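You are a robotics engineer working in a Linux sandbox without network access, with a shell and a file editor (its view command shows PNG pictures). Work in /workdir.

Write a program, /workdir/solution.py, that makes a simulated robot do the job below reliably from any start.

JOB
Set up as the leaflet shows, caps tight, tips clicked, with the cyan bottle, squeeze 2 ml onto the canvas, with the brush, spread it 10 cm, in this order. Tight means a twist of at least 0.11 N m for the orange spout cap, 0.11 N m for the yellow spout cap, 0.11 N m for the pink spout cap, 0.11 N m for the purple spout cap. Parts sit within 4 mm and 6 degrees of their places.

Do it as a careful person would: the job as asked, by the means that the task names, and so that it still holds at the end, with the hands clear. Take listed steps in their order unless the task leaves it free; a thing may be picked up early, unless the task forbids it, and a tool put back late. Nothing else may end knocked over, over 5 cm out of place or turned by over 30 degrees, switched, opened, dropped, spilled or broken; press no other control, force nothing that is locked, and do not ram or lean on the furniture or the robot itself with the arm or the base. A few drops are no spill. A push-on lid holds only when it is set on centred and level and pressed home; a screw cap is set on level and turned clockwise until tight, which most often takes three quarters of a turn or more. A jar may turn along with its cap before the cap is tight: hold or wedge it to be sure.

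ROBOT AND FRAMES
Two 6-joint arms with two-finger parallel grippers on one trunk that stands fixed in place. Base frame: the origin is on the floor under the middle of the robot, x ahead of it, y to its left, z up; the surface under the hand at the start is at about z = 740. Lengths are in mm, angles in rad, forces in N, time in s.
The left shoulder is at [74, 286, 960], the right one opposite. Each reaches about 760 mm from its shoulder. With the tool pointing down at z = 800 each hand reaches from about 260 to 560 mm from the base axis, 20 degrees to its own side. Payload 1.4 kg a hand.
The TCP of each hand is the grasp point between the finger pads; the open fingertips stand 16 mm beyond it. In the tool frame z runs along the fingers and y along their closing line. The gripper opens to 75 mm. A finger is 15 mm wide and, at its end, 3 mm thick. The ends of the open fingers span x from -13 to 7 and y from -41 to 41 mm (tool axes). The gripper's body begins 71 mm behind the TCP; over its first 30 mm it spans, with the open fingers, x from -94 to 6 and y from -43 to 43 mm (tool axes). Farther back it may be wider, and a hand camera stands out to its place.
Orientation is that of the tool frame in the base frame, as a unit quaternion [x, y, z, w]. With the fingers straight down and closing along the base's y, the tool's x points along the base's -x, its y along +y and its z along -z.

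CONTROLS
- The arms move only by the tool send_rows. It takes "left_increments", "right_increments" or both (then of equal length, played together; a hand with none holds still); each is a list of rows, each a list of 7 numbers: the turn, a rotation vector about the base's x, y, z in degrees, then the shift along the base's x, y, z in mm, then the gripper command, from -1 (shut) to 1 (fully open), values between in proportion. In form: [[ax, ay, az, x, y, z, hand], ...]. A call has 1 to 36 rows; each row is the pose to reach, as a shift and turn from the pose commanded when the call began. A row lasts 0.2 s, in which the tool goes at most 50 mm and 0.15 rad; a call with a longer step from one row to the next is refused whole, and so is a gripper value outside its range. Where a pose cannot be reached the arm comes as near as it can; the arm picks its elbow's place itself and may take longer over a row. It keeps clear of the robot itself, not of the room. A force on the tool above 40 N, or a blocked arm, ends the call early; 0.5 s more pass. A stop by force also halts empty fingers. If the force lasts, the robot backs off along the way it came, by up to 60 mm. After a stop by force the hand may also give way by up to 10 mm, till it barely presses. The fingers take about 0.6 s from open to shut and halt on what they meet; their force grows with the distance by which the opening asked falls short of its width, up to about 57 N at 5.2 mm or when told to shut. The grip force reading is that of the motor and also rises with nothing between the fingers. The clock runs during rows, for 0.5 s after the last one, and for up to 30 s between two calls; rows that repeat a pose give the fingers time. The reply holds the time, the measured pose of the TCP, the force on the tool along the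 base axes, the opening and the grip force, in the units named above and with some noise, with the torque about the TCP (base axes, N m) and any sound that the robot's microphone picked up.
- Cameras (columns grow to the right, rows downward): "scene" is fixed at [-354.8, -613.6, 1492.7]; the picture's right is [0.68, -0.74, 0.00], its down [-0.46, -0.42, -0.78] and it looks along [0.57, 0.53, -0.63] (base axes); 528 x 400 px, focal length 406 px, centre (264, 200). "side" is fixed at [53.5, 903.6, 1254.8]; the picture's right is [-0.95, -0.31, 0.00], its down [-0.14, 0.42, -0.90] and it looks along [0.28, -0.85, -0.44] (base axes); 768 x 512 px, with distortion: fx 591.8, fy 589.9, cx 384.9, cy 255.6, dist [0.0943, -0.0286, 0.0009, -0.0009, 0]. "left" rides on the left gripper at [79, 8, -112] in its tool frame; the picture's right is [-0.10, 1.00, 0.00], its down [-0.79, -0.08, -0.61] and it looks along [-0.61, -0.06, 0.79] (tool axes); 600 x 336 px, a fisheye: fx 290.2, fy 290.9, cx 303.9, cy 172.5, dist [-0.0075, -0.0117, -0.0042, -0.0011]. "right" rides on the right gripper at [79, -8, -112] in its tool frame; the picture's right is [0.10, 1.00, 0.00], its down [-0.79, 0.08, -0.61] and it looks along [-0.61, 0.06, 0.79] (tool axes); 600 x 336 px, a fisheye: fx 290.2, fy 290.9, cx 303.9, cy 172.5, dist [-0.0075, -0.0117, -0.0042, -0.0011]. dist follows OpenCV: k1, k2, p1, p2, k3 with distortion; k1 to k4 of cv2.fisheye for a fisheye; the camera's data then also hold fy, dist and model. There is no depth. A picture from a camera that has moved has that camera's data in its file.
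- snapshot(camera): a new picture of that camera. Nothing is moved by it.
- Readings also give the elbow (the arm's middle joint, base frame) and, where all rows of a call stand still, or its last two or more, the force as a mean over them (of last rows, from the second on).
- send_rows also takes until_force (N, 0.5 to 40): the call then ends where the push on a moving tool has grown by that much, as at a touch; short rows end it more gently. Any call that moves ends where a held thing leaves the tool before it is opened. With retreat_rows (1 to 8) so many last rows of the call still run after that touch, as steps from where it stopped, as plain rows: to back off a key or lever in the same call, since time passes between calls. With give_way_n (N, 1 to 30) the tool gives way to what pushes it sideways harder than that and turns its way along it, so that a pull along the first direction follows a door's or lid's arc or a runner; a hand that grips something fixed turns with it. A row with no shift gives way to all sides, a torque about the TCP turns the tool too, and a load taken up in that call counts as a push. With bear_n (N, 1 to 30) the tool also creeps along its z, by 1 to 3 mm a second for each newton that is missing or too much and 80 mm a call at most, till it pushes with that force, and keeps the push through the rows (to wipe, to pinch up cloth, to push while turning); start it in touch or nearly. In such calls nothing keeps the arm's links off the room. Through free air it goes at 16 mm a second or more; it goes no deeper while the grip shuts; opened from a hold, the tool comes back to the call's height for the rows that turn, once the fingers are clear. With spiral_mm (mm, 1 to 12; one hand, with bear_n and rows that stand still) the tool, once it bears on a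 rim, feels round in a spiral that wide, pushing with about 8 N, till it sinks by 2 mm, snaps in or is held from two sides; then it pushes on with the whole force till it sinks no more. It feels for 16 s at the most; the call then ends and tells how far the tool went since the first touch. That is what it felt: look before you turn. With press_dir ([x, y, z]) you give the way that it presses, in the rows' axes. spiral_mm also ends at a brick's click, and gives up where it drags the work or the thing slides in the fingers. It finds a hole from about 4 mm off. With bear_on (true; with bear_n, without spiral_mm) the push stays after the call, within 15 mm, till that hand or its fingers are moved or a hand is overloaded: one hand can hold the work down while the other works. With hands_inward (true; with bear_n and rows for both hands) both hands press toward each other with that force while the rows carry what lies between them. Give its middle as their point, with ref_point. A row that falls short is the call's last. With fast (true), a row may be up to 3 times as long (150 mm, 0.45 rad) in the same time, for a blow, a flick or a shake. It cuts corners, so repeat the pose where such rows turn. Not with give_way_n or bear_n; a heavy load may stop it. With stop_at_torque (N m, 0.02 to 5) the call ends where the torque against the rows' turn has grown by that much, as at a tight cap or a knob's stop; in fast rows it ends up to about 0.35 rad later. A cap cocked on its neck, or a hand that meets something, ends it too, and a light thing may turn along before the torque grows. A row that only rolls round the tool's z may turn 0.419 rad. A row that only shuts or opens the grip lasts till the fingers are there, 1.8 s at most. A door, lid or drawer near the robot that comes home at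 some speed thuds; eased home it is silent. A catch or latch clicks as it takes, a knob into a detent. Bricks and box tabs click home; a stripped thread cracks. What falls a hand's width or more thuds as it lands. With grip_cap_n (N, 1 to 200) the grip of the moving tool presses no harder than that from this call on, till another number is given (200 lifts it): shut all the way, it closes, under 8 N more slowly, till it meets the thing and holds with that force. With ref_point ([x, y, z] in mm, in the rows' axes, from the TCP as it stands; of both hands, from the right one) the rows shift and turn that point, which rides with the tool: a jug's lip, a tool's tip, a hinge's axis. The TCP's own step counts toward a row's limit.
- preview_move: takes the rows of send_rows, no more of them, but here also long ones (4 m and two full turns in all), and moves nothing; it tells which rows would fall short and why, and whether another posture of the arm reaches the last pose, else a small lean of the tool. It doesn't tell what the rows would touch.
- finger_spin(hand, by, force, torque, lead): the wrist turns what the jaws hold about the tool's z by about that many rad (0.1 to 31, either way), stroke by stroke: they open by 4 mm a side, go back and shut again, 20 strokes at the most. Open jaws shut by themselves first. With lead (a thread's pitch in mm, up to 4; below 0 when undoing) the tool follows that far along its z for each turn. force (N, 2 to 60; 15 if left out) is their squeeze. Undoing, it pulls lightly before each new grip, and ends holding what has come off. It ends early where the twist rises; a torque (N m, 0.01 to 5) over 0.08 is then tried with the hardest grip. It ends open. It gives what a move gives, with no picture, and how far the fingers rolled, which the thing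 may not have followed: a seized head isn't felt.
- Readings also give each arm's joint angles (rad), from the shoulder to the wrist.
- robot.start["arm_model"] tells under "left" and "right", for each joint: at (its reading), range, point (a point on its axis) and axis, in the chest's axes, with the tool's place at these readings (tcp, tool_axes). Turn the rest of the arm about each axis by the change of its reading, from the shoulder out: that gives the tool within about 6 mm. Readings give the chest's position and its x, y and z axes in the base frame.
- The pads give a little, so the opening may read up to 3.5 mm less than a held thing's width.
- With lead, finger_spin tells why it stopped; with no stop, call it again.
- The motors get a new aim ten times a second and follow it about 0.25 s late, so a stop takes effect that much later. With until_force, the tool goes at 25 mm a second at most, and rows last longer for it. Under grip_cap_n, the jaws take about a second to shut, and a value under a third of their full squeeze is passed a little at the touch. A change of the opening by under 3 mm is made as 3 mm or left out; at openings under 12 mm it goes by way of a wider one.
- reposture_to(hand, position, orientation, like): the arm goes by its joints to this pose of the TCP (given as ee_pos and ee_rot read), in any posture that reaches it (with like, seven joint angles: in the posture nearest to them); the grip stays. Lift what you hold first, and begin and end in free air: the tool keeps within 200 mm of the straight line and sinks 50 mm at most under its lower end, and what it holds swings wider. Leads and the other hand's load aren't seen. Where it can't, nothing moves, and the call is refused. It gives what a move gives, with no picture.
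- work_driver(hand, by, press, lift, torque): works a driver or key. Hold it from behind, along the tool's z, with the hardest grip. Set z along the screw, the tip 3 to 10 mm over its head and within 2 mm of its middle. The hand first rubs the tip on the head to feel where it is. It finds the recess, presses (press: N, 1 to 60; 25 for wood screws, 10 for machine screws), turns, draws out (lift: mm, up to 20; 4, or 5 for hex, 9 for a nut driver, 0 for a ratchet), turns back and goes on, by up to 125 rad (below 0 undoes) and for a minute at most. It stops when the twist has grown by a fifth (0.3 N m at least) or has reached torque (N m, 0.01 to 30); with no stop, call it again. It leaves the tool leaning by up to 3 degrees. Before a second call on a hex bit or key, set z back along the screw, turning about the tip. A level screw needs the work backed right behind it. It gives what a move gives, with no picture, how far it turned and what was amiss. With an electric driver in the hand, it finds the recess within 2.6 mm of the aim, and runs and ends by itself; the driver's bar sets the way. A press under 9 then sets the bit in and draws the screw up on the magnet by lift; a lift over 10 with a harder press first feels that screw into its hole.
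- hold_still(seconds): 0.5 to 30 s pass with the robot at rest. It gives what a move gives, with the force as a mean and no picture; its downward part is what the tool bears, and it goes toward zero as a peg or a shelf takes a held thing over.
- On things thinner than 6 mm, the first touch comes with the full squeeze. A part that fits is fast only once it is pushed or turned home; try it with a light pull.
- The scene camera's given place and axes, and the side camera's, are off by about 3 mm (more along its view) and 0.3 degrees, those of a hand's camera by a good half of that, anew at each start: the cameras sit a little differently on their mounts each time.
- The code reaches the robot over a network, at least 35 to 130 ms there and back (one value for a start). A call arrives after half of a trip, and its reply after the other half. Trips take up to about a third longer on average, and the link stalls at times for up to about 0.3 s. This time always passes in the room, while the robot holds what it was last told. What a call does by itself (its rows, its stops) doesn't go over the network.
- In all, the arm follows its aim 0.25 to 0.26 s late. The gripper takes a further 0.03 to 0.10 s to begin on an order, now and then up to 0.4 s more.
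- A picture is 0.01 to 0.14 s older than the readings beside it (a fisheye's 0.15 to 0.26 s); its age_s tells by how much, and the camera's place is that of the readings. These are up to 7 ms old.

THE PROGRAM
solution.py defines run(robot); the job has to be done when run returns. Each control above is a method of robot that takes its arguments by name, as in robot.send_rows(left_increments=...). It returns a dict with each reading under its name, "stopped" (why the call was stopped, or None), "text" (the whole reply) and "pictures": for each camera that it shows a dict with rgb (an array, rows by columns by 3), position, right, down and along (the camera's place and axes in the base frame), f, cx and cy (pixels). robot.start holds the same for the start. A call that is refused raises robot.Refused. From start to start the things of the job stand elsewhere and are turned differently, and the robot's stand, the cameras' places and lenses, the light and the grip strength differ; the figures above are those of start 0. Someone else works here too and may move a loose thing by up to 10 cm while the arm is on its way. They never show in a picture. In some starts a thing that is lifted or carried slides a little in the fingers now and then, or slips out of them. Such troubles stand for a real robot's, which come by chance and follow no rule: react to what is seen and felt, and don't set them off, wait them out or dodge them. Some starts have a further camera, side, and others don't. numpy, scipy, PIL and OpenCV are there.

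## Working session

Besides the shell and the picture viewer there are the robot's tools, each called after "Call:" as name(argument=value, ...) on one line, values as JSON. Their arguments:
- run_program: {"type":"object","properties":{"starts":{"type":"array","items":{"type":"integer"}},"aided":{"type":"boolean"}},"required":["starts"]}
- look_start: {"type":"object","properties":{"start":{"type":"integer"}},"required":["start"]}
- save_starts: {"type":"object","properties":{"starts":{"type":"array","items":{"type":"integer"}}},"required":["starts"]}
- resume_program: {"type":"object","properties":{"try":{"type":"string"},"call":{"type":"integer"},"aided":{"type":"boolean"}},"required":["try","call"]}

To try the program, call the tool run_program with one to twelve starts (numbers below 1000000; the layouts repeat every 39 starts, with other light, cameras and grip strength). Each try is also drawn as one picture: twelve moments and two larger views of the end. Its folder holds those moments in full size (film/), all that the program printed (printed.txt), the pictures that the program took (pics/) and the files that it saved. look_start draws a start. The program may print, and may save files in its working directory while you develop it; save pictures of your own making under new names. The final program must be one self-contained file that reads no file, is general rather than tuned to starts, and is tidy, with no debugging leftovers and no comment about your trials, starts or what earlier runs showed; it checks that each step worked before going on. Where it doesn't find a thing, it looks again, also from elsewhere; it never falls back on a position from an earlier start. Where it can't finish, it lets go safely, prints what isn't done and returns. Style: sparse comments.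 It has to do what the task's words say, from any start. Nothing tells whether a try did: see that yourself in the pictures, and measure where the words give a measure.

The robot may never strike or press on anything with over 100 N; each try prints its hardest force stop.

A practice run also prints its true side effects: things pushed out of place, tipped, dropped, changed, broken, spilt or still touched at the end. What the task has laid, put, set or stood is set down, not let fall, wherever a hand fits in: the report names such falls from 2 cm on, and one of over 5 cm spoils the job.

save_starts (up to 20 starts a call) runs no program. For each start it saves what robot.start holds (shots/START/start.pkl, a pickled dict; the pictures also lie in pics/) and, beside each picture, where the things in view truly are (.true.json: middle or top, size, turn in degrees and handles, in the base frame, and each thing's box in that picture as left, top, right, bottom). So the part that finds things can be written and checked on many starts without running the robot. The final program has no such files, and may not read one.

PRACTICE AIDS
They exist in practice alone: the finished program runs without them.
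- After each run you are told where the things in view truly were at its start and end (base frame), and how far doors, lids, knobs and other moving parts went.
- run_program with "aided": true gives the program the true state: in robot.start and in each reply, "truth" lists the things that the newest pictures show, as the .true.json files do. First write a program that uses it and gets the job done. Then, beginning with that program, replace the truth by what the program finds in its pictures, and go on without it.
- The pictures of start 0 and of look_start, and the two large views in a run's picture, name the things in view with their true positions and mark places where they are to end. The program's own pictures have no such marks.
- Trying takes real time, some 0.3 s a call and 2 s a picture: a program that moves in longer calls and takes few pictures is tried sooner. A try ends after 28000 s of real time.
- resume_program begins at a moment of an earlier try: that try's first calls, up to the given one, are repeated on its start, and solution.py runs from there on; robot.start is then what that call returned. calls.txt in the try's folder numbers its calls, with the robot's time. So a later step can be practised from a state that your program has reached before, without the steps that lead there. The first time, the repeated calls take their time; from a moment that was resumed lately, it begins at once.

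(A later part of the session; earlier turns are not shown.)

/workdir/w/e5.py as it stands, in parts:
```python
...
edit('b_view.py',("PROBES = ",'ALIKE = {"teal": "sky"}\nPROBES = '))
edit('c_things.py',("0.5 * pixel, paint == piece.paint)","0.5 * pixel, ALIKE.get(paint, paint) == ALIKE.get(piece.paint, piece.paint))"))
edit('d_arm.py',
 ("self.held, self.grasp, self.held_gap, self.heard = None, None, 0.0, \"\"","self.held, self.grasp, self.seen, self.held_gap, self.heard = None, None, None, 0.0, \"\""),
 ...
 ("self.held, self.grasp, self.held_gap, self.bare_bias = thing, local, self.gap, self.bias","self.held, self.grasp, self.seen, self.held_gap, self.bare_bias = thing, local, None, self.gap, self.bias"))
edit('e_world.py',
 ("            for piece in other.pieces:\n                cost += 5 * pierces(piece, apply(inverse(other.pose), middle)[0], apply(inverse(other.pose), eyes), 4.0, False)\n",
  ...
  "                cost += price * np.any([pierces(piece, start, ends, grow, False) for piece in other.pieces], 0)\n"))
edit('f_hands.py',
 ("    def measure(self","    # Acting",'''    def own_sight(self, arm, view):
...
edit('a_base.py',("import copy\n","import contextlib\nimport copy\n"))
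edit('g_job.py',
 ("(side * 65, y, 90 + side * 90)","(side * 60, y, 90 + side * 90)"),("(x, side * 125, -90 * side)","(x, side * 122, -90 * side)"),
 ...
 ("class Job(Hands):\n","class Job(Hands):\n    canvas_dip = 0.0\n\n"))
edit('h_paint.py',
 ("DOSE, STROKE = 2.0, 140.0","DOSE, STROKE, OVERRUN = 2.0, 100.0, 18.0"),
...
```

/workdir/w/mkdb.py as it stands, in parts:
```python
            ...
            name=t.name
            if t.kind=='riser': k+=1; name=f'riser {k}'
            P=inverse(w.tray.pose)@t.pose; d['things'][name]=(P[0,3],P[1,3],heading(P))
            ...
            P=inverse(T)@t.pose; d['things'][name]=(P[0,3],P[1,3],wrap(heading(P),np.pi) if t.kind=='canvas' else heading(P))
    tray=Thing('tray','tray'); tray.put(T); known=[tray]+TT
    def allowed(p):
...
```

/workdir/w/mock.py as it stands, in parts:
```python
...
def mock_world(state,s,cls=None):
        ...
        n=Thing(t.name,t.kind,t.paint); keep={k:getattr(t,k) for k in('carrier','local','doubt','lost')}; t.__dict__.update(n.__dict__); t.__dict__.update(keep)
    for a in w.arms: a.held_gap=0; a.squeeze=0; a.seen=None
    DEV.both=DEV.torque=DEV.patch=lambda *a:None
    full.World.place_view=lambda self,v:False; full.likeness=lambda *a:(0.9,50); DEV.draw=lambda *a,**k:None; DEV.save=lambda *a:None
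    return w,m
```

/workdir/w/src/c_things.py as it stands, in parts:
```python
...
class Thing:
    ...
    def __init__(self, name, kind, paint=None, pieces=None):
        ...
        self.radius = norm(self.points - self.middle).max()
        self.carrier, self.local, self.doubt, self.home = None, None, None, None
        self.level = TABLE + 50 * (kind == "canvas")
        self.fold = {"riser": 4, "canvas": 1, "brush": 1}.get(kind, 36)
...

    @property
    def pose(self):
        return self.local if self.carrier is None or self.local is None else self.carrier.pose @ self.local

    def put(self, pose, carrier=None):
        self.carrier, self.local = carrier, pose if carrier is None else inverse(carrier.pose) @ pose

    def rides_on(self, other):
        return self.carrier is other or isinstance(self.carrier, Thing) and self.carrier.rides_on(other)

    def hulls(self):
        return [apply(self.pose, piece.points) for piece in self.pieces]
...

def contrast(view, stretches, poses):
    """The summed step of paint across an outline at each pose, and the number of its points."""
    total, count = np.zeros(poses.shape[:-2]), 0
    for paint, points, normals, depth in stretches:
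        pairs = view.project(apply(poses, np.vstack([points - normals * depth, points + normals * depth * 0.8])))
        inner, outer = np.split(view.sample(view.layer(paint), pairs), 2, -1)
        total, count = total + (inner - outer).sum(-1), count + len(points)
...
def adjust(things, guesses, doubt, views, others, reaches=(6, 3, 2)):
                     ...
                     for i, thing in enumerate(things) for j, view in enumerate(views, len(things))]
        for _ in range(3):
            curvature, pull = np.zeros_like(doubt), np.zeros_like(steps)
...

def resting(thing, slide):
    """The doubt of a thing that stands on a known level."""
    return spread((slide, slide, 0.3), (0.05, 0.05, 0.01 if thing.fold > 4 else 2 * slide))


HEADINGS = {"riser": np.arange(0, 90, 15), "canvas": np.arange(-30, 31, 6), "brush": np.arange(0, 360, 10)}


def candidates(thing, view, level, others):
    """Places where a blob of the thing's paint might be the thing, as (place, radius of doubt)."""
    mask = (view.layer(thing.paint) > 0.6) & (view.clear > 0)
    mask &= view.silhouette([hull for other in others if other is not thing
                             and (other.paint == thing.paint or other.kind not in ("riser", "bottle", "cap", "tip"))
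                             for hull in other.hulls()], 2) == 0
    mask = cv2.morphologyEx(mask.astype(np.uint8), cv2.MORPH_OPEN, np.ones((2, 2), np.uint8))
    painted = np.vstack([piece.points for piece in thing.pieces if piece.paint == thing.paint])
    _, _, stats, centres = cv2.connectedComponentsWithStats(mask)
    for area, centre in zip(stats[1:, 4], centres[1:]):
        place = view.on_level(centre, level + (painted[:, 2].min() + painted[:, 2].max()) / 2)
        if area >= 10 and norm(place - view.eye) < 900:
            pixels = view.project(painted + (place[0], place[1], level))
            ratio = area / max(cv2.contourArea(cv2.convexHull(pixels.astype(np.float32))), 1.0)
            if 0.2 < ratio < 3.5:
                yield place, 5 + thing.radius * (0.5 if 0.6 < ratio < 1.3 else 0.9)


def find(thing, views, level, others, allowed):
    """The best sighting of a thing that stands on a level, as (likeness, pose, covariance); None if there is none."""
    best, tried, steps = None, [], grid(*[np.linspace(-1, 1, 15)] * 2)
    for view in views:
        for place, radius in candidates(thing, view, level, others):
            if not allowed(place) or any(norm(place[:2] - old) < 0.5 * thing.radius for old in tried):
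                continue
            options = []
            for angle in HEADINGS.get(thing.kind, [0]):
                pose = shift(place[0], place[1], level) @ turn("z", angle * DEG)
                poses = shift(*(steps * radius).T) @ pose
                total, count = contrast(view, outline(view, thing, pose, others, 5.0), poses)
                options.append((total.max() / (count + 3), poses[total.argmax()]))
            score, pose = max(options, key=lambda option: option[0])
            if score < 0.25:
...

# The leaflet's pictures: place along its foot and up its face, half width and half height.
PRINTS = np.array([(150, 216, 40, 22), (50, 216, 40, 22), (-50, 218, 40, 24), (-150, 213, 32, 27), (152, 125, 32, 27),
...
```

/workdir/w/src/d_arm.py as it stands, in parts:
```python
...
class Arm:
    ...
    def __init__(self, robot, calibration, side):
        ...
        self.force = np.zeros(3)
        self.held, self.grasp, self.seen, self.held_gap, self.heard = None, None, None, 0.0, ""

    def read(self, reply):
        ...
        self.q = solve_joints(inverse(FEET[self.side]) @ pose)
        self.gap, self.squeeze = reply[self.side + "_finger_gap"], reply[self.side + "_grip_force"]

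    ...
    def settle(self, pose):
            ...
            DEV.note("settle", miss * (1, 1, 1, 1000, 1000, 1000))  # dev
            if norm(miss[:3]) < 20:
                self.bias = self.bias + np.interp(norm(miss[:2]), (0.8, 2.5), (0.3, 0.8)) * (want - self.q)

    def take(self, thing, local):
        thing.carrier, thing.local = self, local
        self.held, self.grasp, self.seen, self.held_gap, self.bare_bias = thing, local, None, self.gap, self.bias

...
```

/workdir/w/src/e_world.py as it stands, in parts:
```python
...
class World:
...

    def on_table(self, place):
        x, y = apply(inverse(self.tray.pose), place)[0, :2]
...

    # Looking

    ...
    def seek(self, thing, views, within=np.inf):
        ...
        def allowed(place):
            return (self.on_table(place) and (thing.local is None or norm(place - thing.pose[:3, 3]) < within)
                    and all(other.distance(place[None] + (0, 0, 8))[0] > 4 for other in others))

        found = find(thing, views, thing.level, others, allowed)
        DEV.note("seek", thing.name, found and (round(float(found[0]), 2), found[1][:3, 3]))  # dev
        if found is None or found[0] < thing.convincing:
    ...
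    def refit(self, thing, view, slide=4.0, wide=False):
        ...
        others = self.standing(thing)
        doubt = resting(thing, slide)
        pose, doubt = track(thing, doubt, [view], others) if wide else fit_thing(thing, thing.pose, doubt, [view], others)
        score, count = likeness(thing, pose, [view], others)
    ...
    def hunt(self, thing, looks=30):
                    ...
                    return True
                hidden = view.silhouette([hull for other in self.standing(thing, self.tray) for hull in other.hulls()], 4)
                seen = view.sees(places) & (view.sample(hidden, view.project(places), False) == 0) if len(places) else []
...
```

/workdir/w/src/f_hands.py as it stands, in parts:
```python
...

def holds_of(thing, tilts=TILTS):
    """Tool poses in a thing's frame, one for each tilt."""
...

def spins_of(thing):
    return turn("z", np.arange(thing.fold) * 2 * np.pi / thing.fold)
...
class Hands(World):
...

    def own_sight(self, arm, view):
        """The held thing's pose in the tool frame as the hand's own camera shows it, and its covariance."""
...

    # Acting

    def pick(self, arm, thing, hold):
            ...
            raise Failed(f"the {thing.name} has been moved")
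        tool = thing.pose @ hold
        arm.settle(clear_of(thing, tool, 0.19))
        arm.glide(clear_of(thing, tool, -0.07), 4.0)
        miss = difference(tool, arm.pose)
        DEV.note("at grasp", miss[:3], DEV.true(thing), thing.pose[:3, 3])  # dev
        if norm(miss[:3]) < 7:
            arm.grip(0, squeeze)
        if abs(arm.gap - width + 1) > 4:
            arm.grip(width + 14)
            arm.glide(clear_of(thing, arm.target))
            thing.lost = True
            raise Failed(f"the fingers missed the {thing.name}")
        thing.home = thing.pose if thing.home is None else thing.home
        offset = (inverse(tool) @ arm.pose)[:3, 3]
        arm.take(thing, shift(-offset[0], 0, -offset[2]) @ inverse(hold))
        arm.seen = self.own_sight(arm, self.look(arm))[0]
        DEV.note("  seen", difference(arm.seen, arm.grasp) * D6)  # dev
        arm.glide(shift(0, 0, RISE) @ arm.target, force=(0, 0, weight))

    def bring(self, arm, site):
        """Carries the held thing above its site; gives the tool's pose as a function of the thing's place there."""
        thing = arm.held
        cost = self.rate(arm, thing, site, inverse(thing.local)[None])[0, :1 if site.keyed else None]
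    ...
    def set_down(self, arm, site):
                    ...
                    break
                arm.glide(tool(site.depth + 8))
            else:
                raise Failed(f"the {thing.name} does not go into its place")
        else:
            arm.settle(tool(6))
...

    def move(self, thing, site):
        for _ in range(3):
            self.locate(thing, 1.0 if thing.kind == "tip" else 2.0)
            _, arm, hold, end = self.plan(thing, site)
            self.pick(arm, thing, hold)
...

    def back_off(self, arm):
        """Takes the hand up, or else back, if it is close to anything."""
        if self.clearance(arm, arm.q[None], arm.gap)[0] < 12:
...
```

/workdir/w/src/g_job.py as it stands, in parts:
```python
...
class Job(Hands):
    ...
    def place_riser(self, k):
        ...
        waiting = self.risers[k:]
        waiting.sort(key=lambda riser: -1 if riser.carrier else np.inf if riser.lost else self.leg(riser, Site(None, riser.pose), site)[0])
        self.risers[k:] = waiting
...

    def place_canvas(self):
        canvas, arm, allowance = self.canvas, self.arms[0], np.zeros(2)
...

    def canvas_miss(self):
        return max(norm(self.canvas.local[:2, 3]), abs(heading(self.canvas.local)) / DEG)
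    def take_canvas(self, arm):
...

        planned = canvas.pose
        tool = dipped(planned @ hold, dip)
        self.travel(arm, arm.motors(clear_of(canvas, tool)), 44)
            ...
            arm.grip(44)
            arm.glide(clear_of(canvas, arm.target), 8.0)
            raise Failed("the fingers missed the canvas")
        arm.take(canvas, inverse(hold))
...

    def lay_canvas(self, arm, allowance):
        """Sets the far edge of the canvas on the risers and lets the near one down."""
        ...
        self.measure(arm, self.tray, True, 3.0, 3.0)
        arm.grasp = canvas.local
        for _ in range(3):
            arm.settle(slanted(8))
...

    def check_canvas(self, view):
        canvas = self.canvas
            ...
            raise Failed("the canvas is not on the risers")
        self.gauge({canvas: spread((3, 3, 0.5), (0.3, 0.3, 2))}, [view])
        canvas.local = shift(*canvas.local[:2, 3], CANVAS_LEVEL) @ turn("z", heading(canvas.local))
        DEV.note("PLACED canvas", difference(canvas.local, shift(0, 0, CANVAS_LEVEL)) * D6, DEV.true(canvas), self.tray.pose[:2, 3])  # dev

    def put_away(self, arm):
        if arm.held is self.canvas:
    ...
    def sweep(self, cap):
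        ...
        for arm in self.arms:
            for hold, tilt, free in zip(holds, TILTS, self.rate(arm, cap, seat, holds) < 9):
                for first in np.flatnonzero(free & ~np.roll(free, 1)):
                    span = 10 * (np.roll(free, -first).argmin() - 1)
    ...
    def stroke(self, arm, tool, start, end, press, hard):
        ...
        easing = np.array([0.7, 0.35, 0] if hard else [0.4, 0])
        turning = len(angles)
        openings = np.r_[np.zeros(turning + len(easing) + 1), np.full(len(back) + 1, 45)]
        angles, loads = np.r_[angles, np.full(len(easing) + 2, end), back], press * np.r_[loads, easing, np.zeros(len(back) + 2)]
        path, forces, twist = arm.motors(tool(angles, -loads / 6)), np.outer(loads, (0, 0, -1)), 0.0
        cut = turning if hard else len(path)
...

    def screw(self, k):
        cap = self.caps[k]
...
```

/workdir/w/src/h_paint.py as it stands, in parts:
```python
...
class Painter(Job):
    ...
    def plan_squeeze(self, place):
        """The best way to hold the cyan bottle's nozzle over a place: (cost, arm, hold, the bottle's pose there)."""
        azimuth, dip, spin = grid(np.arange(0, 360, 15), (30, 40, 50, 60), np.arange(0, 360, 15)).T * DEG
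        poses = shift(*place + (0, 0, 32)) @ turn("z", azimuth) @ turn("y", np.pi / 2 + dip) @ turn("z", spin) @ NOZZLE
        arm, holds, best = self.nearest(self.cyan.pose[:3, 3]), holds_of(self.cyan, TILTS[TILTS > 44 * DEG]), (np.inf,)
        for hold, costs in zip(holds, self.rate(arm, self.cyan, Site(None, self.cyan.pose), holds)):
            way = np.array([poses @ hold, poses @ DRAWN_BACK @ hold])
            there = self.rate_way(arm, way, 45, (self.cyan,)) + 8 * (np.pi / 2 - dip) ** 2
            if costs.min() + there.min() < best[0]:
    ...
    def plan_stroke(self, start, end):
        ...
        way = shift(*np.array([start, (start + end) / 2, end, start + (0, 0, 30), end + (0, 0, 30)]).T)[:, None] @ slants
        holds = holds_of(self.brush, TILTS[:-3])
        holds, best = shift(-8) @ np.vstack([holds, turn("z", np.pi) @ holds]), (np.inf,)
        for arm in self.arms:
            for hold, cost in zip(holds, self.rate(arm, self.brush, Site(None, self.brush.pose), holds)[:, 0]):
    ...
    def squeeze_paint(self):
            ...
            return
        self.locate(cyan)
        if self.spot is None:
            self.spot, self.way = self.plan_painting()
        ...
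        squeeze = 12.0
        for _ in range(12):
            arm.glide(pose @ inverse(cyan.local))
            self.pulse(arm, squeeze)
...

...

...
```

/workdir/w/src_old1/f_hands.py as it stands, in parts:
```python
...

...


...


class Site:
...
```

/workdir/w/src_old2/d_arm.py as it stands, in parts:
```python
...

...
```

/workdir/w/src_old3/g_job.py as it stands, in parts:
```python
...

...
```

```bash
cd /workdir/w; cat > e1.py <<'EOF'
from ed import edit
# ---- things: rests
edit('c_things.py',
("""        self.carrier, self.local, self.doubt, self.home = None, None, None, None
""","""        self.carrier, self.local, self.doubt, self.home, self.site = None, None, None, None, None
"""),
("""    def put(self, pose, carrier=None):
""","""    @property
    def upright(self):
        return self.local is None or lean(self.pose) < 45 * DEG

    def on_its_side(self):
        \"\"\"The pose of the thing as it lies at the origin.\"\"\"
        pose = turn("y", (90 + {"riser": 5.3, "cup": -4.8}.get(self.kind, 0)) * DEG)
        return shift(0, 0, -apply(pose, self.points)[:, 2].min()) @ pose

    def put(self, pose, carrier=None):
"""),
("def resting(thing, slide):","# The leaflet's pictures",'''def resting(thing, slide):
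    """The doubt of a thing that rests on a known level."""
    return spread((slide, slide, 0.3), (0.05, 0.05, 0.01 if thing.fold > 4 and thing.upright else 2 * slide))


HEADINGS = {"riser": np.arange(0, 90, 15), "canvas": np.arange(-30, 31, 6), "brush": np.arange(0, 360, 10)}


def blobs(thing, view, others):
    """Area and middle of the patches of a thing's paint that no other thing accounts for."""
    covers = ("brush", "squeeze bottle", "cup", "fingers") + ("tray", "canvas", "stand") * (thing.home is None)
    mask = (view.layer(thing.paint) > 0.6) & (view.clear > 0)
    mask &= view.silhouette([hull for other in others if other.paint == thing.paint or other.kind in covers
                             for hull in other.hulls()], 2) == 0
    mask = cv2.morphologyEx(mask.astype(np.uint8), cv2.MORPH_OPEN, np.ones((2, 2), np.uint8))
    _, _, stats, centres = cv2.connectedComponentsWithStats(mask)
    return [(area, centre) for area, centre in zip(stats[1:, 4], centres[1:]) if area >= 10]


def candidates(thing, view, rests, others):
    """Where a thing might be, for each way of resting: (place on its level, poses to try, radius of doubt)."""
    painted = np.vstack([piece.points for piece in thing.pieces if piece.paint == thing.paint])
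    for area, centre in blobs(thing, view, others):
        for level, attitude in rests:
            points = apply(attitude, painted)
            middle = (points.min(0) + points.max(0)) / 2
            place = view.on_level(centre, level + middle[2]) - (0, 0, middle[2])
            pixels = view.project(points + place - (*middle[:2], 0))
            ratio = area / max(cv2.contourArea(cv2.convexHull(pixels.astype(np.float32))), 1.0)
            if 0.2 < ratio < 3.5 and norm(place - view.eye) < 900:
                angles = HEADINGS.get(thing.kind, np.zeros(1)) if lean(attitude) < 1 else np.arange(0, 360, 15)
                poses = shift(*place) @ turn("z", angles * DEG) @ shift(*-middle[:2]) @ attitude
                yield place, poses, 5 + thing.radius * (0.5 if 0.6 < ratio < 1.3 else 0.9)


def find(thing, views, rests, others, allowed):
    """The best sighting of a thing, as (likeness, pose, covariance); None if there is none."""
    best, tried, steps = None, [], grid(*[np.linspace(-1, 1, 15)] * 2)
    for view in views:
        for place, guesses, radius in candidates(thing, view, rests, others):
            if not allowed(place) or any(norm(place[:2] - old) < 0.5 * thing.radius for old in tried):
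                continue
            options = []
            for pose in guesses:
                poses = shift(*(steps * radius).T) @ pose
                total, count = contrast(view, outline(view, thing, pose, others, 5.0), poses)
                options.append((total.max() / (count + 3), poses[total.argmax()]))
            score, pose = max(options, key=lambda option: option[0])
            if score < 0.25:
                continue
            doubt = spread((10, 10, 0.3), (0.05, 0.05, 20 if len(guesses) > 1 else 0.01))
            if len(rests) > 1:
                doubt = doubt + spread((0, 0, 2.5), (2.5, 2.5, 0))
            pose = fit_thing(thing, pose, doubt, [view], others, reaches=(8, 4))[0]
            pose, covariance = fit_thing(thing, pose, doubt, views, others)
            score, count = likeness(thing, pose, views, others)
            if score > 0.3 and len(rests) == 1:
                tried.append(pose[:2, 3])
            score *= count / (count + 5)
            DEV.note("   find", thing.name, place, lean(pose) / DEG, score, count) if len(rests) > 1 else None  # dev
            if allowed(np.r_[apply(pose, thing.middle)[0, :2], place[2]]) and (best is None or score > best[0]):
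                best = score, pose, covariance
    return best


'''))
edit('d_arm.py',
("        self.held, self.grasp, self.seen, self.held_gap, self.heard = None, None, None, 0.0, \"\"","        self.held, self.grasp, self.held_gap, self.heard = None, None, 0.0, \"\""),
("self.held, self.grasp, self.seen, self.held_gap, self.bare_bias = thing, local, None, self.gap, self.bias","self.held, self.grasp, self.held_gap, self.bare_bias = thing, local, self.gap, self.bias"),
("        self.gap, self.squeeze = reply[self.side + \"_finger_gap\"], reply[self.side + \"_grip_force\"]","        self.gap = reply[self.side + \"_finger_gap\"]"),
("""            if norm(miss[:3]) < 20:
                self.bias = self.bias + np.interp(norm(miss[:2]), (0.8, 2.5), (0.3, 0.8)) * (want - self.q)
""","""            if norm(miss[:3]) > 20:
                raise Failed("something is in the hand's way")
            self.bias = self.bias + np.interp(norm(miss[:2]), (0.8, 2.5), (0.3, 0.8)) * (want - self.q)
"""))
edit('e_world.py',
("    def on_table(self, place):","    # Looking",'''    def rests(self, thing):
        """The levels and attitudes in which to seek a thing; one that has been handled may have fallen."""
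        if thing.home is None:
            return [(thing.level, np.eye(4))]
        levels = {TABLE, MAT + 2, RACK_TOP, thing.level, self.canvas.pose[2, 3] + 17.6}
        rests = [(level, attitude) for level in levels for attitude in [np.eye(4)] + [thing.on_its_side()] * (thing.fold > 1)]
        return rests + [(thing.site.pose[2, 3] + rise, np.eye(4)) for rise in (0, thing.site.depth) if thing.site.depth]

    def has_room(self, thing, place, others):
        """Whether a thing could rest at a place: on the table, on another thing, or at the site it was meant for."""
        site = None if thing.site is None else thing.site.pose[:3, 3]
        if site is not None and norm(place - site)[()] < 15 + thing.site.depth and -1 < place[2] - site[2] < thing.site.depth + 1:
            return True
        x, y = apply(inverse(self.tray.pose), place)[0, :2]
        below, above = np.min([other.distance(place + np.array([(0, 0, -2), (0, 0, 8)])) for other in others], 0)
        return -215 < x < 340 and abs(y) < 700 and above > 4 and (place[2] in (TABLE, thing.level) or below < 6)

'''),
("""            return (self.on_table(place) and (thing.local is None or norm(place - thing.pose[:3, 3]) < within)
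                    and all(other.distance(place[None] + (0, 0, 8))[0] > 4 for other in others))

        found = find(thing, views, thing.level, others, allowed)
""","""            return (thing.local is None or norm(place[:2] - thing.pose[:2, 3]) < within) and self.has_room(thing, place, others)

        found = find(thing, views, self.rests(thing), others, allowed)
"""),
("""        doubt = resting(thing, slide)
        pose, doubt""","""        doubt = resting(thing, slide) + (0 if thing.home is None else thing.doubt)
        pose, doubt"""),
("for other in self.standing(thing, self.tray) for hull in other.hulls()], 4)","for other in self.standing(thing, self.tray) if other is not self.plate\n                                          for hull in other.hulls()], 4)"),
)
edit('e_world.py',("norm(place - site)[()]","norm(place - site)"))
edit('f_hands.py',
("def holds_of(thing, tilts=TILTS):","def spins_of",'''def holds_of(thing):
    """Tool poses in a thing's frame, one for each tilt that suits it."""
    steep = TILTS[TILTS > 40 * DEG]
    tilts = {"squeeze bottle": steep[1:], "brush": TILTS[:-3]}.get(thing.kind, TILTS) if thing.upright else np.r_[-steep, steep]
    height = GRIPS[thing.kind][1] + 5.5 * (np.abs(np.sin(tilts)) + np.cos(tilts))
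    holds = hand_pose(np.outer(height, (0, 0, 1)), 0.0, tilts) @ shift(0, 0, -11)
    return shift(-8) @ np.vstack([holds, turn("z", np.pi) @ holds]) if thing.kind == "brush" else holds


'''),
("    def own_sight(self, arm, view):","    # Acting",'''    def slid(self, arm, views):
        """The held thing's pose if the views plainly show that it has slid down between the pads, else None."""
        thing, others, across = arm.held, self.standing(), arm.pose[:3, 1]
        down, drops = across * across[2] - (0, 0, 1), np.arange(-2, 16.0)
        poses = shift(*np.outer(down / norm(down), drops)) @ thing.pose
        own = copy.copy(views[-1])
        own.pose = arm.pose @ self.calibration.mount(arm.side)
        total, count = np.sum([[contrast(view, outline(view, thing, pose, others), pose, 2.5) for pose in poses]
                               for view in views[:-1] + [own]], 0).T
        scores = total / (count + 3)
        DEV.note("  slid?", thing.name, drops[scores.argmax()], scores.max(), scores.max() - scores[drops <= 2].max(), "SLID" * int(scores.max() > max(0.4, scores[drops <= 2].max() + 0.08)))  # dev
        return poses[scores.argmax()] if scores.max() > max(0.4, scores[drops <= 2].max() + 0.08) else None

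    def measure(self, arm, carrier, watched, slide=1.2, swing=0.5):
        """Measures how the held thing lies in the hand, which is about as it was taken unless it has slid."""
        thing, views = arm.held, self.views_of(arm, watched)
        thing.local = arm.grasp
        if thing is self.canvas:
            pose = track(thing, self.in_hand(arm, 5.0, 7.0), views, self.standing())[0]
        else:
            pose = self.slid(arm, views)
        if pose is not None:
            thing.put(pose, arm)
            slide, swing = max(slide, 2.5), max(swing, 1.5)
        self.gauge({**self.stack(carrier), thing: self.in_hand(arm, slide, swing)}, views)
        if slide > 2:
            arm.grasp = thing.local
        DEV.note("measured", thing.name, likeness(thing, thing.pose, views, self.standing()), thing.pose[:3, 3], "lean", lean(thing.pose) / DEG, DEV.true(thing))  # dev

'''),
("        tool = thing.pose @ hold\n","    def bring(",'''        tool = thing.pose @ hold
        thing.home = thing.pose if thing.home is None else thing.home
        arm.settle(clear_of(thing, tool, 0.19))
        for _ in range(3):
            arm.wiggle(arm.motors(clear_of(thing, tool, np.array([0.12, 0.05, 0, 0, 0, 0]))), np.linspace(1.6, 0.5, 6))
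            miss = difference(tool, arm.pose)[:3]
            DEV.note("at grasp", miss, DEV.true(thing), thing.pose[:3, 3])  # dev
            if norm(miss * (1, 1, 0.6)) < 2 or norm(miss) > 7:
                break
            arm.bias = arm.bias + 0.7 * (arm.goal - arm.q)
        if norm(miss) < 7:
            arm.grip(0, squeeze)
        if abs(arm.gap - width + 1) > 4:
            arm.grip(width + 14)
            arm.glide(clear_of(thing, arm.target))
            thing.lost = True
            raise Failed(f"the fingers missed the {thing.name}")
        offset = (inverse(tool) @ arm.pose)[:3, 3]
        arm.take(thing, shift(-offset[0], 0, -offset[2]) @ inverse(hold))
        arm.glide(shift(0, 0, RISE) @ arm.target, force=(0, 0, weight))

'''),
("""                arm.glide(tool(site.depth + 8))
""","""                arm.glide(tool(site.depth + 8))
                if attempt % 2:
                    self.measure(arm, site.carrier, watched, 3.0, 3.0)
"""),
("""    def move(self, thing, site):
        for _ in range(3):
""","""    def move(self, thing, site):
        thing.site = site
        for _ in range(3):
"""),
("""    def back_off(self, arm):
""","""    def tidy(self, thing):
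        \"\"\"Makes sure that a tool stands in its place, and takes it there if it has fallen.\"\"\"
        for _ in range(3):
            self.locate(thing, 0.0)
            step = difference(thing.pose, thing.home)
            if thing.upright and norm(step[:3]) < 30 and (thing.fold > 1 or norm(step[3:]) < 20 * DEG):
                return
            self.move(thing, Site(None, thing.home))
        raise Failed(f"the {thing.name} is not in its place")

    def back_off(self, arm):
"""))
edit('c_things.py',
("def contrast(view, stretches, poses):","def contrast(view, stretches, poses, deepest=np.inf):"),
("""    for paint, points, normals, depth in stretches:
        pairs""","""    for paint, points, normals, depth in stretches:
        depth = min(depth, deepest)
        pairs"""))
edit('e_world.py',
("        return rests + [(thing.site.pose[2, 3] + rise, np.eye(4)) for rise in (0, thing.site.depth) if thing.site.depth]",
"        rises = () if thing.site is None else {0, thing.site.depth}\n        return rests + [(thing.site.pose[2, 3] + rise, np.eye(4)) for rise in rises]"))
edit('g_job.py',
("-1 if riser.carrier else np.inf if riser.lost else self.leg(riser, Site(None, riser.pose), site)[0])",
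 "-1 if riser.site else np.inf if riser.lost else self.leg(riser, Site(None, riser.pose), site)[0])"),
("    def place_canvas(self):","    def canvas_miss",'''    def place_canvas(self, tolerance=2.6):
        canvas, arm, allowance = self.canvas, self.arms[0], np.zeros(2)
        canvas.site = Site(self.tray, shift(0, 0, CANVAS_LEVEL))
        if canvas.carrier is self.tray:
            self.check_canvas()
        else:
            self.locate(canvas, 0.0)
        for attempt in range(5):
            if canvas.carrier is self.tray and self.canvas_miss() < min(tolerance + 0.2 * attempt, 3.6):
                return
            self.take_canvas(arm)
            self.lay_canvas(arm, allowance)
            allowance = np.clip(allowance - 0.7 * canvas.local[:2, 3], -8, 8)
        if self.canvas_miss() > 3.6:
            raise Failed("the canvas does not lie in its place")

'''),
("""        planned = canvas.pose
        tool = dipped""","""        canvas.home = planned = canvas.pose
        tool = dipped"""),
("""            arm.glide(clear_of(canvas, arm.target), 8.0)
            raise Failed("the fingers missed the canvas")""","""            arm.glide(clear_of(canvas, arm.target), 8.0)
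            raise Failed("the fingers missed the canvas")"""),
("""        arm.grasp = canvas.local
        for _ in range(3):""","""        for _ in range(3):"""),
("    def check_canvas(self, view):","        self.gauge({canvas",'''    def check_canvas(self, view=None):
        """Measures where the canvas lies on the risers; gives the view."""
        canvas = self.canvas
        view = view or self.look_at(apply(canvas.pose, canvas.middle)[0], (canvas,), CANVAS_LEVEL + 160)
        if view is None or not self.refit(canvas, view, 15.0, wide=True):
            canvas.put(canvas.pose)
            canvas.lost = True
            raise Failed("the canvas is not on the risers")
'''),
("DEV.true(canvas), self.tray.pose[:2, 3])  # dev\n","DEV.true(canvas), self.tray.pose[:2, 3])  # dev\n        return view\n"),
("""            for hold, tilt, free in zip(holds, TILTS, self.rate(arm, cap, seat, holds) < 9):
""","""            # A hand that presses sinks at the back, so its camera needs room above the canvas.
            cameras = (seat.pose @ spins_of(cap) @ holds[:, None] @ MOUNTS[arm.side])[..., :3, 3]
            usable = (self.rate(arm, cap, seat, holds) < 9) & (self.canvas.distance(cameras) > 42)
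            for hold, tilt, free in zip(holds, TILTS, usable):
"""),
("        path, forces, twist = arm.motors","    def screw(",'''        if not arm.play(arm.motors(tool(angles, -loads / 6)), openings, np.outer(loads, (0, 0, -1)), grip_cap_n=200):
            arm.grip(45)
            arm.glide(tool(end, 12))
            arm.glide(tool(start, 12), 24.0)
            arm.settle(tool(start, 1))

'''),
("""        turning = len(angles)
        openings = np.r_[np.zeros(turning + len(easing) + 1)""","""        openings = np.r_[np.zeros(len(angles) + len(easing) + 1)"""))
edit('h_paint.py',
("grid(np.arange(0, 360, 15), (30, 40, 50, 60), np.arange(0, 360, 15))","grid(np.arange(0, 360, 15), (17, 24, 32), np.arange(0, 360, 15))"),
("shift(*place + (0, 0, 32))","shift(*place + (0, 0, 36))"),
("holds_of(self.cyan, TILTS[TILTS > 44 * DEG])","holds_of(self.cyan)"),
("+ 8 * (np.pi / 2 - dip) ** 2","+ 60 * dip ** 2"),
("""        holds = holds_of(self.brush, TILTS[:-3])
        holds, best = shift(-8) @ np.vstack([holds, turn("z", np.pi) @ holds]), (np.inf,)
""","""        holds, best = holds_of(self.brush), (np.inf,)
"""),
("""        self.locate(cyan)
        if self.spot""","""        if cyan.home is None:
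            self.locate(cyan)
        else:
            self.tidy(cyan)
        if self.spot"""),
("for _ in range(12):\n            arm.glide(pose","for _ in range(16):\n            arm.glide(pose"),
("""        view = self.look_at(apply(self.canvas.pose, (0, 0, 18))[0], (self.canvas,), CANVAS_TOP + 140)
        if view is None:
            raise Failed("the canvas cannot be seen")
        self.check_canvas(view)
        cells = self.paint_cells(view, [each""","""        cells = self.paint_cells(self.check_canvas(), [each"""),
("""                ("drip cup", self.place_cup), ("squeezing the paint", self.squeeze_paint), ("spreading it", self.spread_paint)]""",
"""                ("drip cup", self.place_cup), ("checking the canvas", self.place_canvas, 3.4),
                ("squeezing the paint", self.squeeze_paint), ("cyan bottle back", self.tidy, self.cyan),
                ("spreading the paint", self.spread_paint), ("brush back", self.tidy, self.brush)]"""),
("""        if self.reach < STROKE + 3:
            raise Failed("the paint is not spread far enough")
""","""        if self.reach < STROKE + 3:
            raise Failed("the paint is not spread far enough")
        if self.canvas_miss() > 3.6:
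            self.place_canvas()
"""))
edit('/workdir/w/y5.py',("DOSERS = (13, 14, 16)","DOSERS = ()"))
edit('/workdir/w/mock.py',("a.held_gap=0; a.squeeze=0; a.seen=None","a.held_gap=0"))
EOF
python e1.py && python t20.py 026_start28 2>&1 | tail -32
```

```text
place_riser (0,) sim 37 cpu 2.2 pics 7
place_riser (1,) sim 36 cpu 2.1 pics 7
place_riser (2,) sim 39 cpu 2.3 pics 7
place_riser (3,) sim 34 cpu 2.3 pics 7
Traceback (most recent call last):
  File "/workdir/w/t20.py", line 10, in <module>
    timed(w.place_canvas)
    ~~~~~^^^^^^^^^^^^^^^^
  File "/workdir/w/t20.py", line 8, in timed
    t,c,n=m.t,time.process_time(),m.n; f(*a); print(f.__name__,a,'sim %.0f cpu %.1f pics %d'%(m.t-t,time.process_time()-c,m.n-n),flush=True)
                                       ~^^^^
  File "/workdir/w/full.py", line 1874, in place_canvas
    self.lay_canvas(arm, allowance)
    ~~~~~~~~~~~~~~~^^^^^^^^^^^^^^^^
  File "/workdir/w/full.py", line 1943, in lay_canvas
    arm.play(arm.motors(tools), np.interp(share, (0, 0.3, 0.6, 1), (13, 21, 27, 36)), np.zeros(3), rest=1)
    ~~~~~~~~^^^^^^^^^^^^^^^^^^^^^^^^^^^^^^^^^^^^^^^^^^^^^^^^^^^^^^^^^^^^^^^^^^^^^^^^^^^^^^^^^^^^^^^^^^^^^^
  File "/workdir/w/full.py", line 927, in play
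    raise Failed("a place is out of reach")
full.Failed: a place is out of reach
```

```bash
cd /workdir/w; cat > e2.py <<'EOF'
from ed import edit
edit('f_hands.py',
("""        if thing is self.canvas:
            pose = track(thing, self.in_hand(arm, 5.0, 7.0), views, self.standing())[0]
        else:
            pose = self.slid(arm, views)
""","""        pose = self.slid(arm, views)
"""))
edit('g_job.py',
("    def lay_canvas(self, arm, allowance):",'''    def slid(self, arm, views):
        """Unlike the small things, the canvas can also swing far between the pads."""
        if arm.held is not self.canvas:
            return super().slid(arm, views)
        canvas, others = self.canvas, self.standing()
        near = fit_thing(canvas, canvas.pose, self.in_hand(arm, 3.0, 3.0), views, others)[0]
        far = track(canvas, self.in_hand(arm, 5.0, 7.0), views, others)[0]
        return far if likeness(canvas, far, views, others)[0] > likeness(canvas, near, views, others)[0] + 0.12 else None

    def lay_canvas(self, arm, allowance):'''))
EOF
python e2.py && python t20.py 026_start28 2>&1 | tail -32; cat t55.py | head -30; python mkdb.py 2>&1 | tail -60
```

```text
place_riser (0,) sim 37 cpu 1.9 pics 7
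place_riser (1,) sim 36 cpu 1.9 pics 7
place_riser (2,) sim 39 cpu 2.4 pics 7
place_riser (3,) sim 34 cpu 2.3 pics 7
Traceback (most recent call last):
  File "/workdir/w/t20.py", line 10, in <module>
    timed(w.place_canvas)
    ~~~~~^^^^^^^^^^^^^^^^
  File "/workdir/w/t20.py", line 8, in timed
    t,c,n=m.t,time.process_time(),m.n; f(*a); print(f.__name__,a,'sim %.0f cpu %.1f pics %d'%(m.t-t,time.process_time()-c,m.n-n),flush=True)
                                       ~^^^^
  File "/workdir/w/full.py", line 1870, in place_canvas
    self.take_canvas(arm)
    ~~~~~~~~~~~~~~~~^^^^^
  File "/workdir/w/full.py", line 1894, in take_canvas
    self.travel(arm, arm.motors(clear_of(canvas, tool)), 44)
    ~~~~~~~~~~~^^^^^^^^^^^^^^^^^^^^^^^^^^^^^^^^^^^^^^^^^^^^^
  File "/workdir/w/full.py", line 1428, in travel
    raise Failed("no free way for the arm")
full.Failed: no free way for the arm
from dev import *
LEAFLET_LEAN = 30 * DEG
# The leaflet's pictures: place along its foot and up its face, half width and half height.
PRINTS = np.array([(150, 216, 40, 22), (50, 216, 40, 22), (-50, 218, 40, 24), (-150, 213, 32, 27), (152, 125, 32, 27),
                   (52, 125, 32, 27), (105, 44, 46, 34), (-98, 42, 52, 38), (105, 283, 100, 10)], float)


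def find_leaflet(views, tray):
    """The pose of the middle of the leaflet's foot, by the ink of its pictures, and how well that fits."""
    ring = np.exp(1j * np.arange(12) * np.pi / 6)
    y, z = (PRINTS[:, None, k] + PRINTS[:, None, k + 2] * np.r_[0.65 * part, 1.3 * part] for k, part in enumerate((ring.real, ring.imag)))
    points = apply(turn("y", LEAFLET_LEAN), np.c_[0 * y.ravel(), y.ravel(), z.ravel()])
    papers = [np.log(view.layer("colour").min(2) + 0.05) for view in views]

    def score(places):
        poses = tray @ shift(places[:, 0], places[:, 1], TABLE) @ turn("z", places[:, 2] * DEG)
        total, count = 0.0, 30.0
        for view, paper in zip(views, papers):
            pixels = view.project(apply(poses, points))
            inner, outer = np.split(view.sample(paper, pixels).reshape(len(poses), -1, 24), 2, -1)
            shown = np.minimum(*np.split(view.sample(view.clear, pixels, False).reshape(len(poses), -1, 24), 2, -1))
            total, count = total + (np.clip((outer - inner) / 0.25, -1, 1) * shown).sum((1, 2)), count + shown.sum((1, 2))
        return total / count

    places = grid(np.arange(170, 331, 10), np.arange(-220, 181, 10), np.arange(-12, 13, 4))
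    s=score(places); best = places[s.argmax()]; far=norm((places-best)[:,:2])>50
    places = best + grid(np.arange(-12, 13, 3), np.arange(-9, 10, 3), np.arange(-4, 5))
    scores = score(places)
    return places[scores.argmax()], scores.max(), s[far].max()

0 [378.  -0.] 20 
1 [478.  50.] 20 
2 [528. 100.] 20 drip cup:708
3 [478.  50.] 20 pink cap:707
4 [478.  50.] 20 yellow bottle:664
5 [528.  50.] 20 
6 [428.  -0.] 20 
7 [478.  -0.] 20 cyan bottle:661
8 [528. 100.] 20 orange cap:670
9 [478.  -0.] 20 
10 [528.  -0.] 20 yellow tip:651
11 [428.  50.] 20 
12 [478.  50.] 20 
13 [428.  -0.] 20 
14 [478.  50.] 20 
15 [378.  50.] 20 
16 [428. 100.] 20 
17 [528.  -0.] 20 orange cap:671 pink tip:644
18 [378.  -0.] 20 
19 [478.  -0.] 20 
20 [478. 100.] 20 
21 [428. 100.] 20 
Traceback (most recent call last):
  File "/workdir/w/mkdb.py", line 27, in <module>
    r=find(t,V,TABLE,known,allowed)
  File "/workdir/w/full.py", line 795, in find
    for place, guesses, radius in candidates(thing, view, rests, others):
                                  ~~~~~~~~~~^^^^^^^^^^^^^^^^^^^^^^^^^^^^
  File "/workdir/w/full.py", line 779, in candidates
    for level, attitude in rests:
                           ^^^^^
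TypeError: 'float' object is not iterable
```

```bash
cd /workdir/w; sed -i 's/r=find(t,V,TABLE,known,allowed)/r=find(t,V,[(TABLE,np.eye(4))],known,allowed)/' mkdb.py
python - <<'EOF'
s=open('mkdb.py').read()
s=s.replace("    tray=Thing('tray','tray'); tray.put(T)","    if s==22: d['things']['purple cap']=(234-T[0,3],-177-T[1,3],0)\n    tray=Thing('tray','tray'); tray.put(T)")
open('mkdb.py','w').write(s)
s=open('mock.py').read()
s=s.replace("full.World.place_view=lambda self,v:False;","full.track=lambda t,d,v,o:(t.pose,d*0.01); full.World.place_view=lambda self,v:False;")
open('mock.py','w').write(s)
EOF
python mkdb.py 2>&1 | tail -19; python t20.py 026_start28 2>&1 | tail -22
```

```text
20 [478. 100.] 20 
21 [428. 100.] 20 
22 [378.  50.] 20 
23 [528. -50.] 20 
24 [528.  50.] 20 
25 [528.  -0.] 20 pink cap:739 orange bottle:643
26 [428. 100.] 20 
27 [378. 100.] 20 
28 [478. 100.] 20 pink tip:682 yellow bottle:653
29 [478.  50.] 20 pink cap:689
30 [528.  -0.] 20 purple bottle:677 purple cap:667
31 [478.  50.] 20 pink tip:677 drip cup:656
32 [528.  50.] 20 pink tip:680
33 [378.  -0.] 20 
34 [478.  50.] 20 cyan bottle:696
35 [428. -50.] 20 
36 [428. 150.] 20 
37 [528. 100.] 20 purple cap:653
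38 [528. 100.] 20 yellow bottle:698
place_bottle (3,) sim 40 cpu 2.7 pics 7
screw (0,) sim 175 cpu 6.0 pics 11
screw (1,) sim 138 cpu 3.1 pics 8
screw (2,) sim 137 cpu 3.0 pics 8
screw (3,) sim 149 cpu 2.9 pics 8
fit_tip (0,) sim 38 cpu 2.2 pics 7
Traceback (most recent call last):
  File "/workdir/w/t20.py", line 12, in <module>
    for k in range(4): timed(f,k)
                       ~~~~~^^^^^
  File "/workdir/w/t20.py", line 8, in timed
    t,c,n=m.t,time.process_time(),m.n; f(*a); print(f.__name__,a,'sim %.0f cpu %.1f pics %d'%(m.t-t,time.process_time()-c,m.n-n),flush=True)
                                       ~^^^^
  File "/workdir/w/full.py", line 2059, in fit_tip
    self.move(self.tips[k], Site(self.caps[k], shift(0, 0, 29.5), 10.5))
    ~~~~~~~~~^^^^^^^^^^^^^^^^^^^^^^^^^^^^^^^^^^^^^^^^^^^^^^^^^^^^^^^^^^^
  File "/workdir/w/full.py", line 1748, in move
    _, arm, hold, end = self.plan(thing, site)
                        ~~~~~~~~~^^^^^^^^^^^^^
  File "/workdir/w/full.py", line 1548, in plan
    raise Failed(f"the {thing.name} cannot be reached")
full.Failed: the yellow tip cannot be reached
```

```bash
cd /workdir/w; cat > lay.py <<'EOF'
from mock import *
DB=pickle.load(open('/workdir/w/db.pkl','rb'))
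def layout(s,base='026_start28',cls=None):
    w,m=mock_world(f'/workdir/runs/{base}/state_survey.pkl',s,cls); d=DB[s]
    w.calibration.x[-3:]=(*d['tray'],0); w.tray.put(w.calibration.tray()); T=w.tray.pose; k=0
    for t in w.things:
        name=t.name
        if t.kind=='riser': k+=1; name=f'riser {k}'
        x,y,a=d['things'][name]; t.put(T@shift(x,y,t.level)@turn('z',a)); t.lost=False; t.doubt=resting(t,0.5)
    w.room=[w.plate]; l=d['leaflet']; w.furnish(T@shift(l[0],l[1],TABLE)@turn('z',l[2]*DEG))
    w.fixtures[1].put(w.canvas.pose@shift(0,0,-50))
    return w,m
EOF
cat > t63.py <<'EOF'
from lay import *
DEV.note=lambda *a:None
def go(w,thing,site,out):
    legs=[]
    try:
        for _ in range(4):
            cost,arm,hold,end=w.plan(thing,site); legs.append('%s%.0f/%.0f'%(arm.side[0],180-lean(hold)/DEG,cost))
            if end is site: break
            thing.put(end.pose)
    except Failed as e: legs.append('FAIL'); cost=99
    if 'FAIL' in legs or float(legs[0].split('/')[1])>19: out.append(f"{thing.name}@{thing.pose[0,3]:.0f},{thing.pose[1,3]:.0f}:{'>'.join(legs)}")
    thing.put(site.pose,site.carrier)
for s in map(int,sys.argv[1:]):
    w,m=layout(s); out=[]; sw=[]
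    for k in range(4):
        site=Site(w.tray,shift(*FRAMES[k],MAT),5.0); W=w.risers[k:]; W.sort(key=lambda r:w.leg(r,Site(None,r.pose),site)[0]); w.risers[k:]=W; go(w,W[0],site,out)
    w.canvas.put(w.tray.pose@shift(0,0,CANVAS_LEVEL),w.tray)
    for k in range(4): go(w,w.bottles[k],Site(w.tray,shift(*HOLES[k],MAT),RACK_TOP-MAT),out)
    for k in range(4):
        go(w,w.caps[k],Site(w.bottles[k],shift(0,0,CAP_START),110-CAP_START),out); w.caps[k].local=shift(0,0,CAP_SEAT)
        try: a,h,lo,hi=w.sweep(w.caps[k]); sw.append('%s%.0f/%.0f'%(a.side[0],180-lean(h)/DEG,(hi-lo)/DEG))
        except Failed: sw.append('FAIL')
    for k in range(4): go(w,w.tips[k],Site(w.caps[k],shift(0,0,29.5),10.5),out)
    go(w,w.cup,Site(w.tray,shift(*HOLES[4],MAT),RACK_TOP-MAT),out)
    w.spot,w.way=w.plan_painting(); a=w.plan_squeeze(apply(w.canvas.pose,w.spot)[0]); b=w.plan_stroke(*apply(w.canvas.pose,[w.spot-15*w.way,w.spot+118*w.way]))
    print(s,w.tray.pose[:2,3].round(),'sweep',*sw,'| sq %.0f'%a[0],('dip %.0f'%(lean(a[3])/DEG-90) if len(a)>1 else ''),'br %.0f |'%b[0],*out,flush=True)
EOF
(python t63.py $(seq 0 2 38) > /tmp/a.txt 2>&1 & python t63.py $(seq 1 2 37) > /tmp/b.txt 2>&1; wait); sort -n /tmp/a.txt /tmp/b.txt
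```

```text
0 [378.  -0.] sweep l8/180 l24/140 l31/110 r16/130 | sq 7 dip 17 br 1 |
1 [478.  50.] sweep l37/100 l42/100 l46/90 r46/80 | sq 7 dip 17 br 2 |
2 [528. 100.] sweep l46/90 l42/60 l46/50 l50/30 | sq 8 dip 17 br 2 |
3 [478.  50.] sweep l37/100 l42/100 l46/90 r46/80 | sq 7 dip 17 br 2 | pink cap@740,-107:FAIL
4 [478.  50.] sweep l37/100 l42/100 l46/90 r46/80 | sq 7 dip 17 br 2 |
5 [528.  50.] sweep l46/80 l46/60 l50/30 r50/40 | sq 8 dip 17 br 2 |
6 [428.  -0.] sweep l31/120 l37/110 r42/100 r37/110 | sq 8 dip 17 br 1 |
7 [478.  -0.] sweep l37/90 l42/80 r50/80 r42/90 | sq 7 dip 17 br 2 |
8 [528. 100.] sweep l46/90 l42/60 l46/50 l50/30 | sq 8 dip 17 br 2 |
9 [478.  -0.] sweep l37/90 l42/80 r50/80 r42/90 | sq 7 dip 17 br 2 |
10 [528.  -0.] sweep l46/70 l46/40 r50/30 r50/60 | sq 8 dip 17 br 2 |
11 [428.  50.] sweep l24/130 l31/120 l37/100 r37/100 | sq 7 dip 17 br 2 |
12 [478.  50.] sweep l37/100 l42/100 l46/90 r46/80 | sq 7 dip 17 br 2 |
13 [428.  -0.] sweep l31/120 l37/110 r42/100 r37/110 | sq 7 dip 17 br 1 |
14 [478.  50.] sweep l37/100 l42/100 l46/90 r46/80 | sq 8 dip 17 br 2 |
15 [378.  50.] sweep l8/230 l16/160 l24/120 r31/120 | sq 8 dip 17 br 2 |
16 [428. 100.] sweep l24/140 l24/110 l31/110 l37/90 | sq 7 dip 17 br 1 |
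17 [528.  -0.] sweep l46/70 l46/40 r50/30 r50/60 | sq 8 dip 17 br 2 |
18 [378.  -0.] sweep l8/180 l24/140 l31/110 r16/130 | sq 7 dip 17 br 1 |
19 [478.  -0.] sweep l37/90 l42/80 r50/80 r42/90 | sq 8 dip 17 br 2 |
20 [478. 100.] sweep l37/110 l42/110 l37/80 l42/60 | sq 8 dip 17 br 2 |
21 [428. 100.] sweep l24/140 l24/110 l31/110 l37/90 | sq 8 dip 17 br 1 |
22 [378.  50.] sweep l8/230 l16/160 l24/120 r31/120 | sq 7 dip 17 br 1 |
23 [528. -50.] sweep l50/60 l50/20 r50/60 r46/70 | sq 7 dip 17 br 2 |
24 [528.  50.] sweep l46/80 l46/60 l50/30 r50/40 | sq 8 dip 17 br 2 |
25 [528.  -0.] sweep l46/70 l46/40 r50/30 r50/60 | sq 7 dip 17 br 2 | pink cap@786,-439:FAIL
26 [428. 100.] sweep l24/140 l24/110 l31/110 l37/90 | sq 8 dip 17 br 1 |
27 [378. 100.] sweep l8/220 l8/230 l16/150 l31/120 | sq 7 dip 17 br 1 |
28 [478. 100.] sweep l37/110 l42/110 l37/80 l42/60 | sq 7 dip 17 br 1 | yellow tip@656,-155:FAIL
29 [478.  50.] sweep l37/100 l42/100 l46/90 r46/80 | sq 8 dip 17 br 2 |
30 [528.  -0.] sweep l46/70 l46/40 r50/30 r50/60 | sq 7 dip 17 br 2 |
31 [478.  50.] sweep l37/100 l42/100 l46/90 r46/80 | sq 8 dip 17 br 2 |
32 [528.  50.] sweep l46/80 l46/60 l50/30 r50/40 | sq 8 dip 17 br 2 |
33 [378.  -0.] sweep l8/180 l24/140 l31/110 r16/130 | sq 9 dip 17 br 1 |
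34 [478.  50.] sweep l37/100 l42/100 l46/90 r46/80 | sq 18 dip 17 br 2 |
35 [428. -50.] sweep l31/100 l42/100 r37/110 r31/120 | sq 7 dip 17 br 1 |
36 [428. 150.] sweep l16/130 l24/140 l24/110 l31/100 | sq 7 dip 17 br 2 |
37 [528. 100.] sweep l46/90 l42/60 l46/50 l50/30 | sq 8 dip 17 br 2 |
38 [528. 100.] sweep l46/90 l42/60 l46/50 l50/30 | sq 7 dip 17 br 2 |
```

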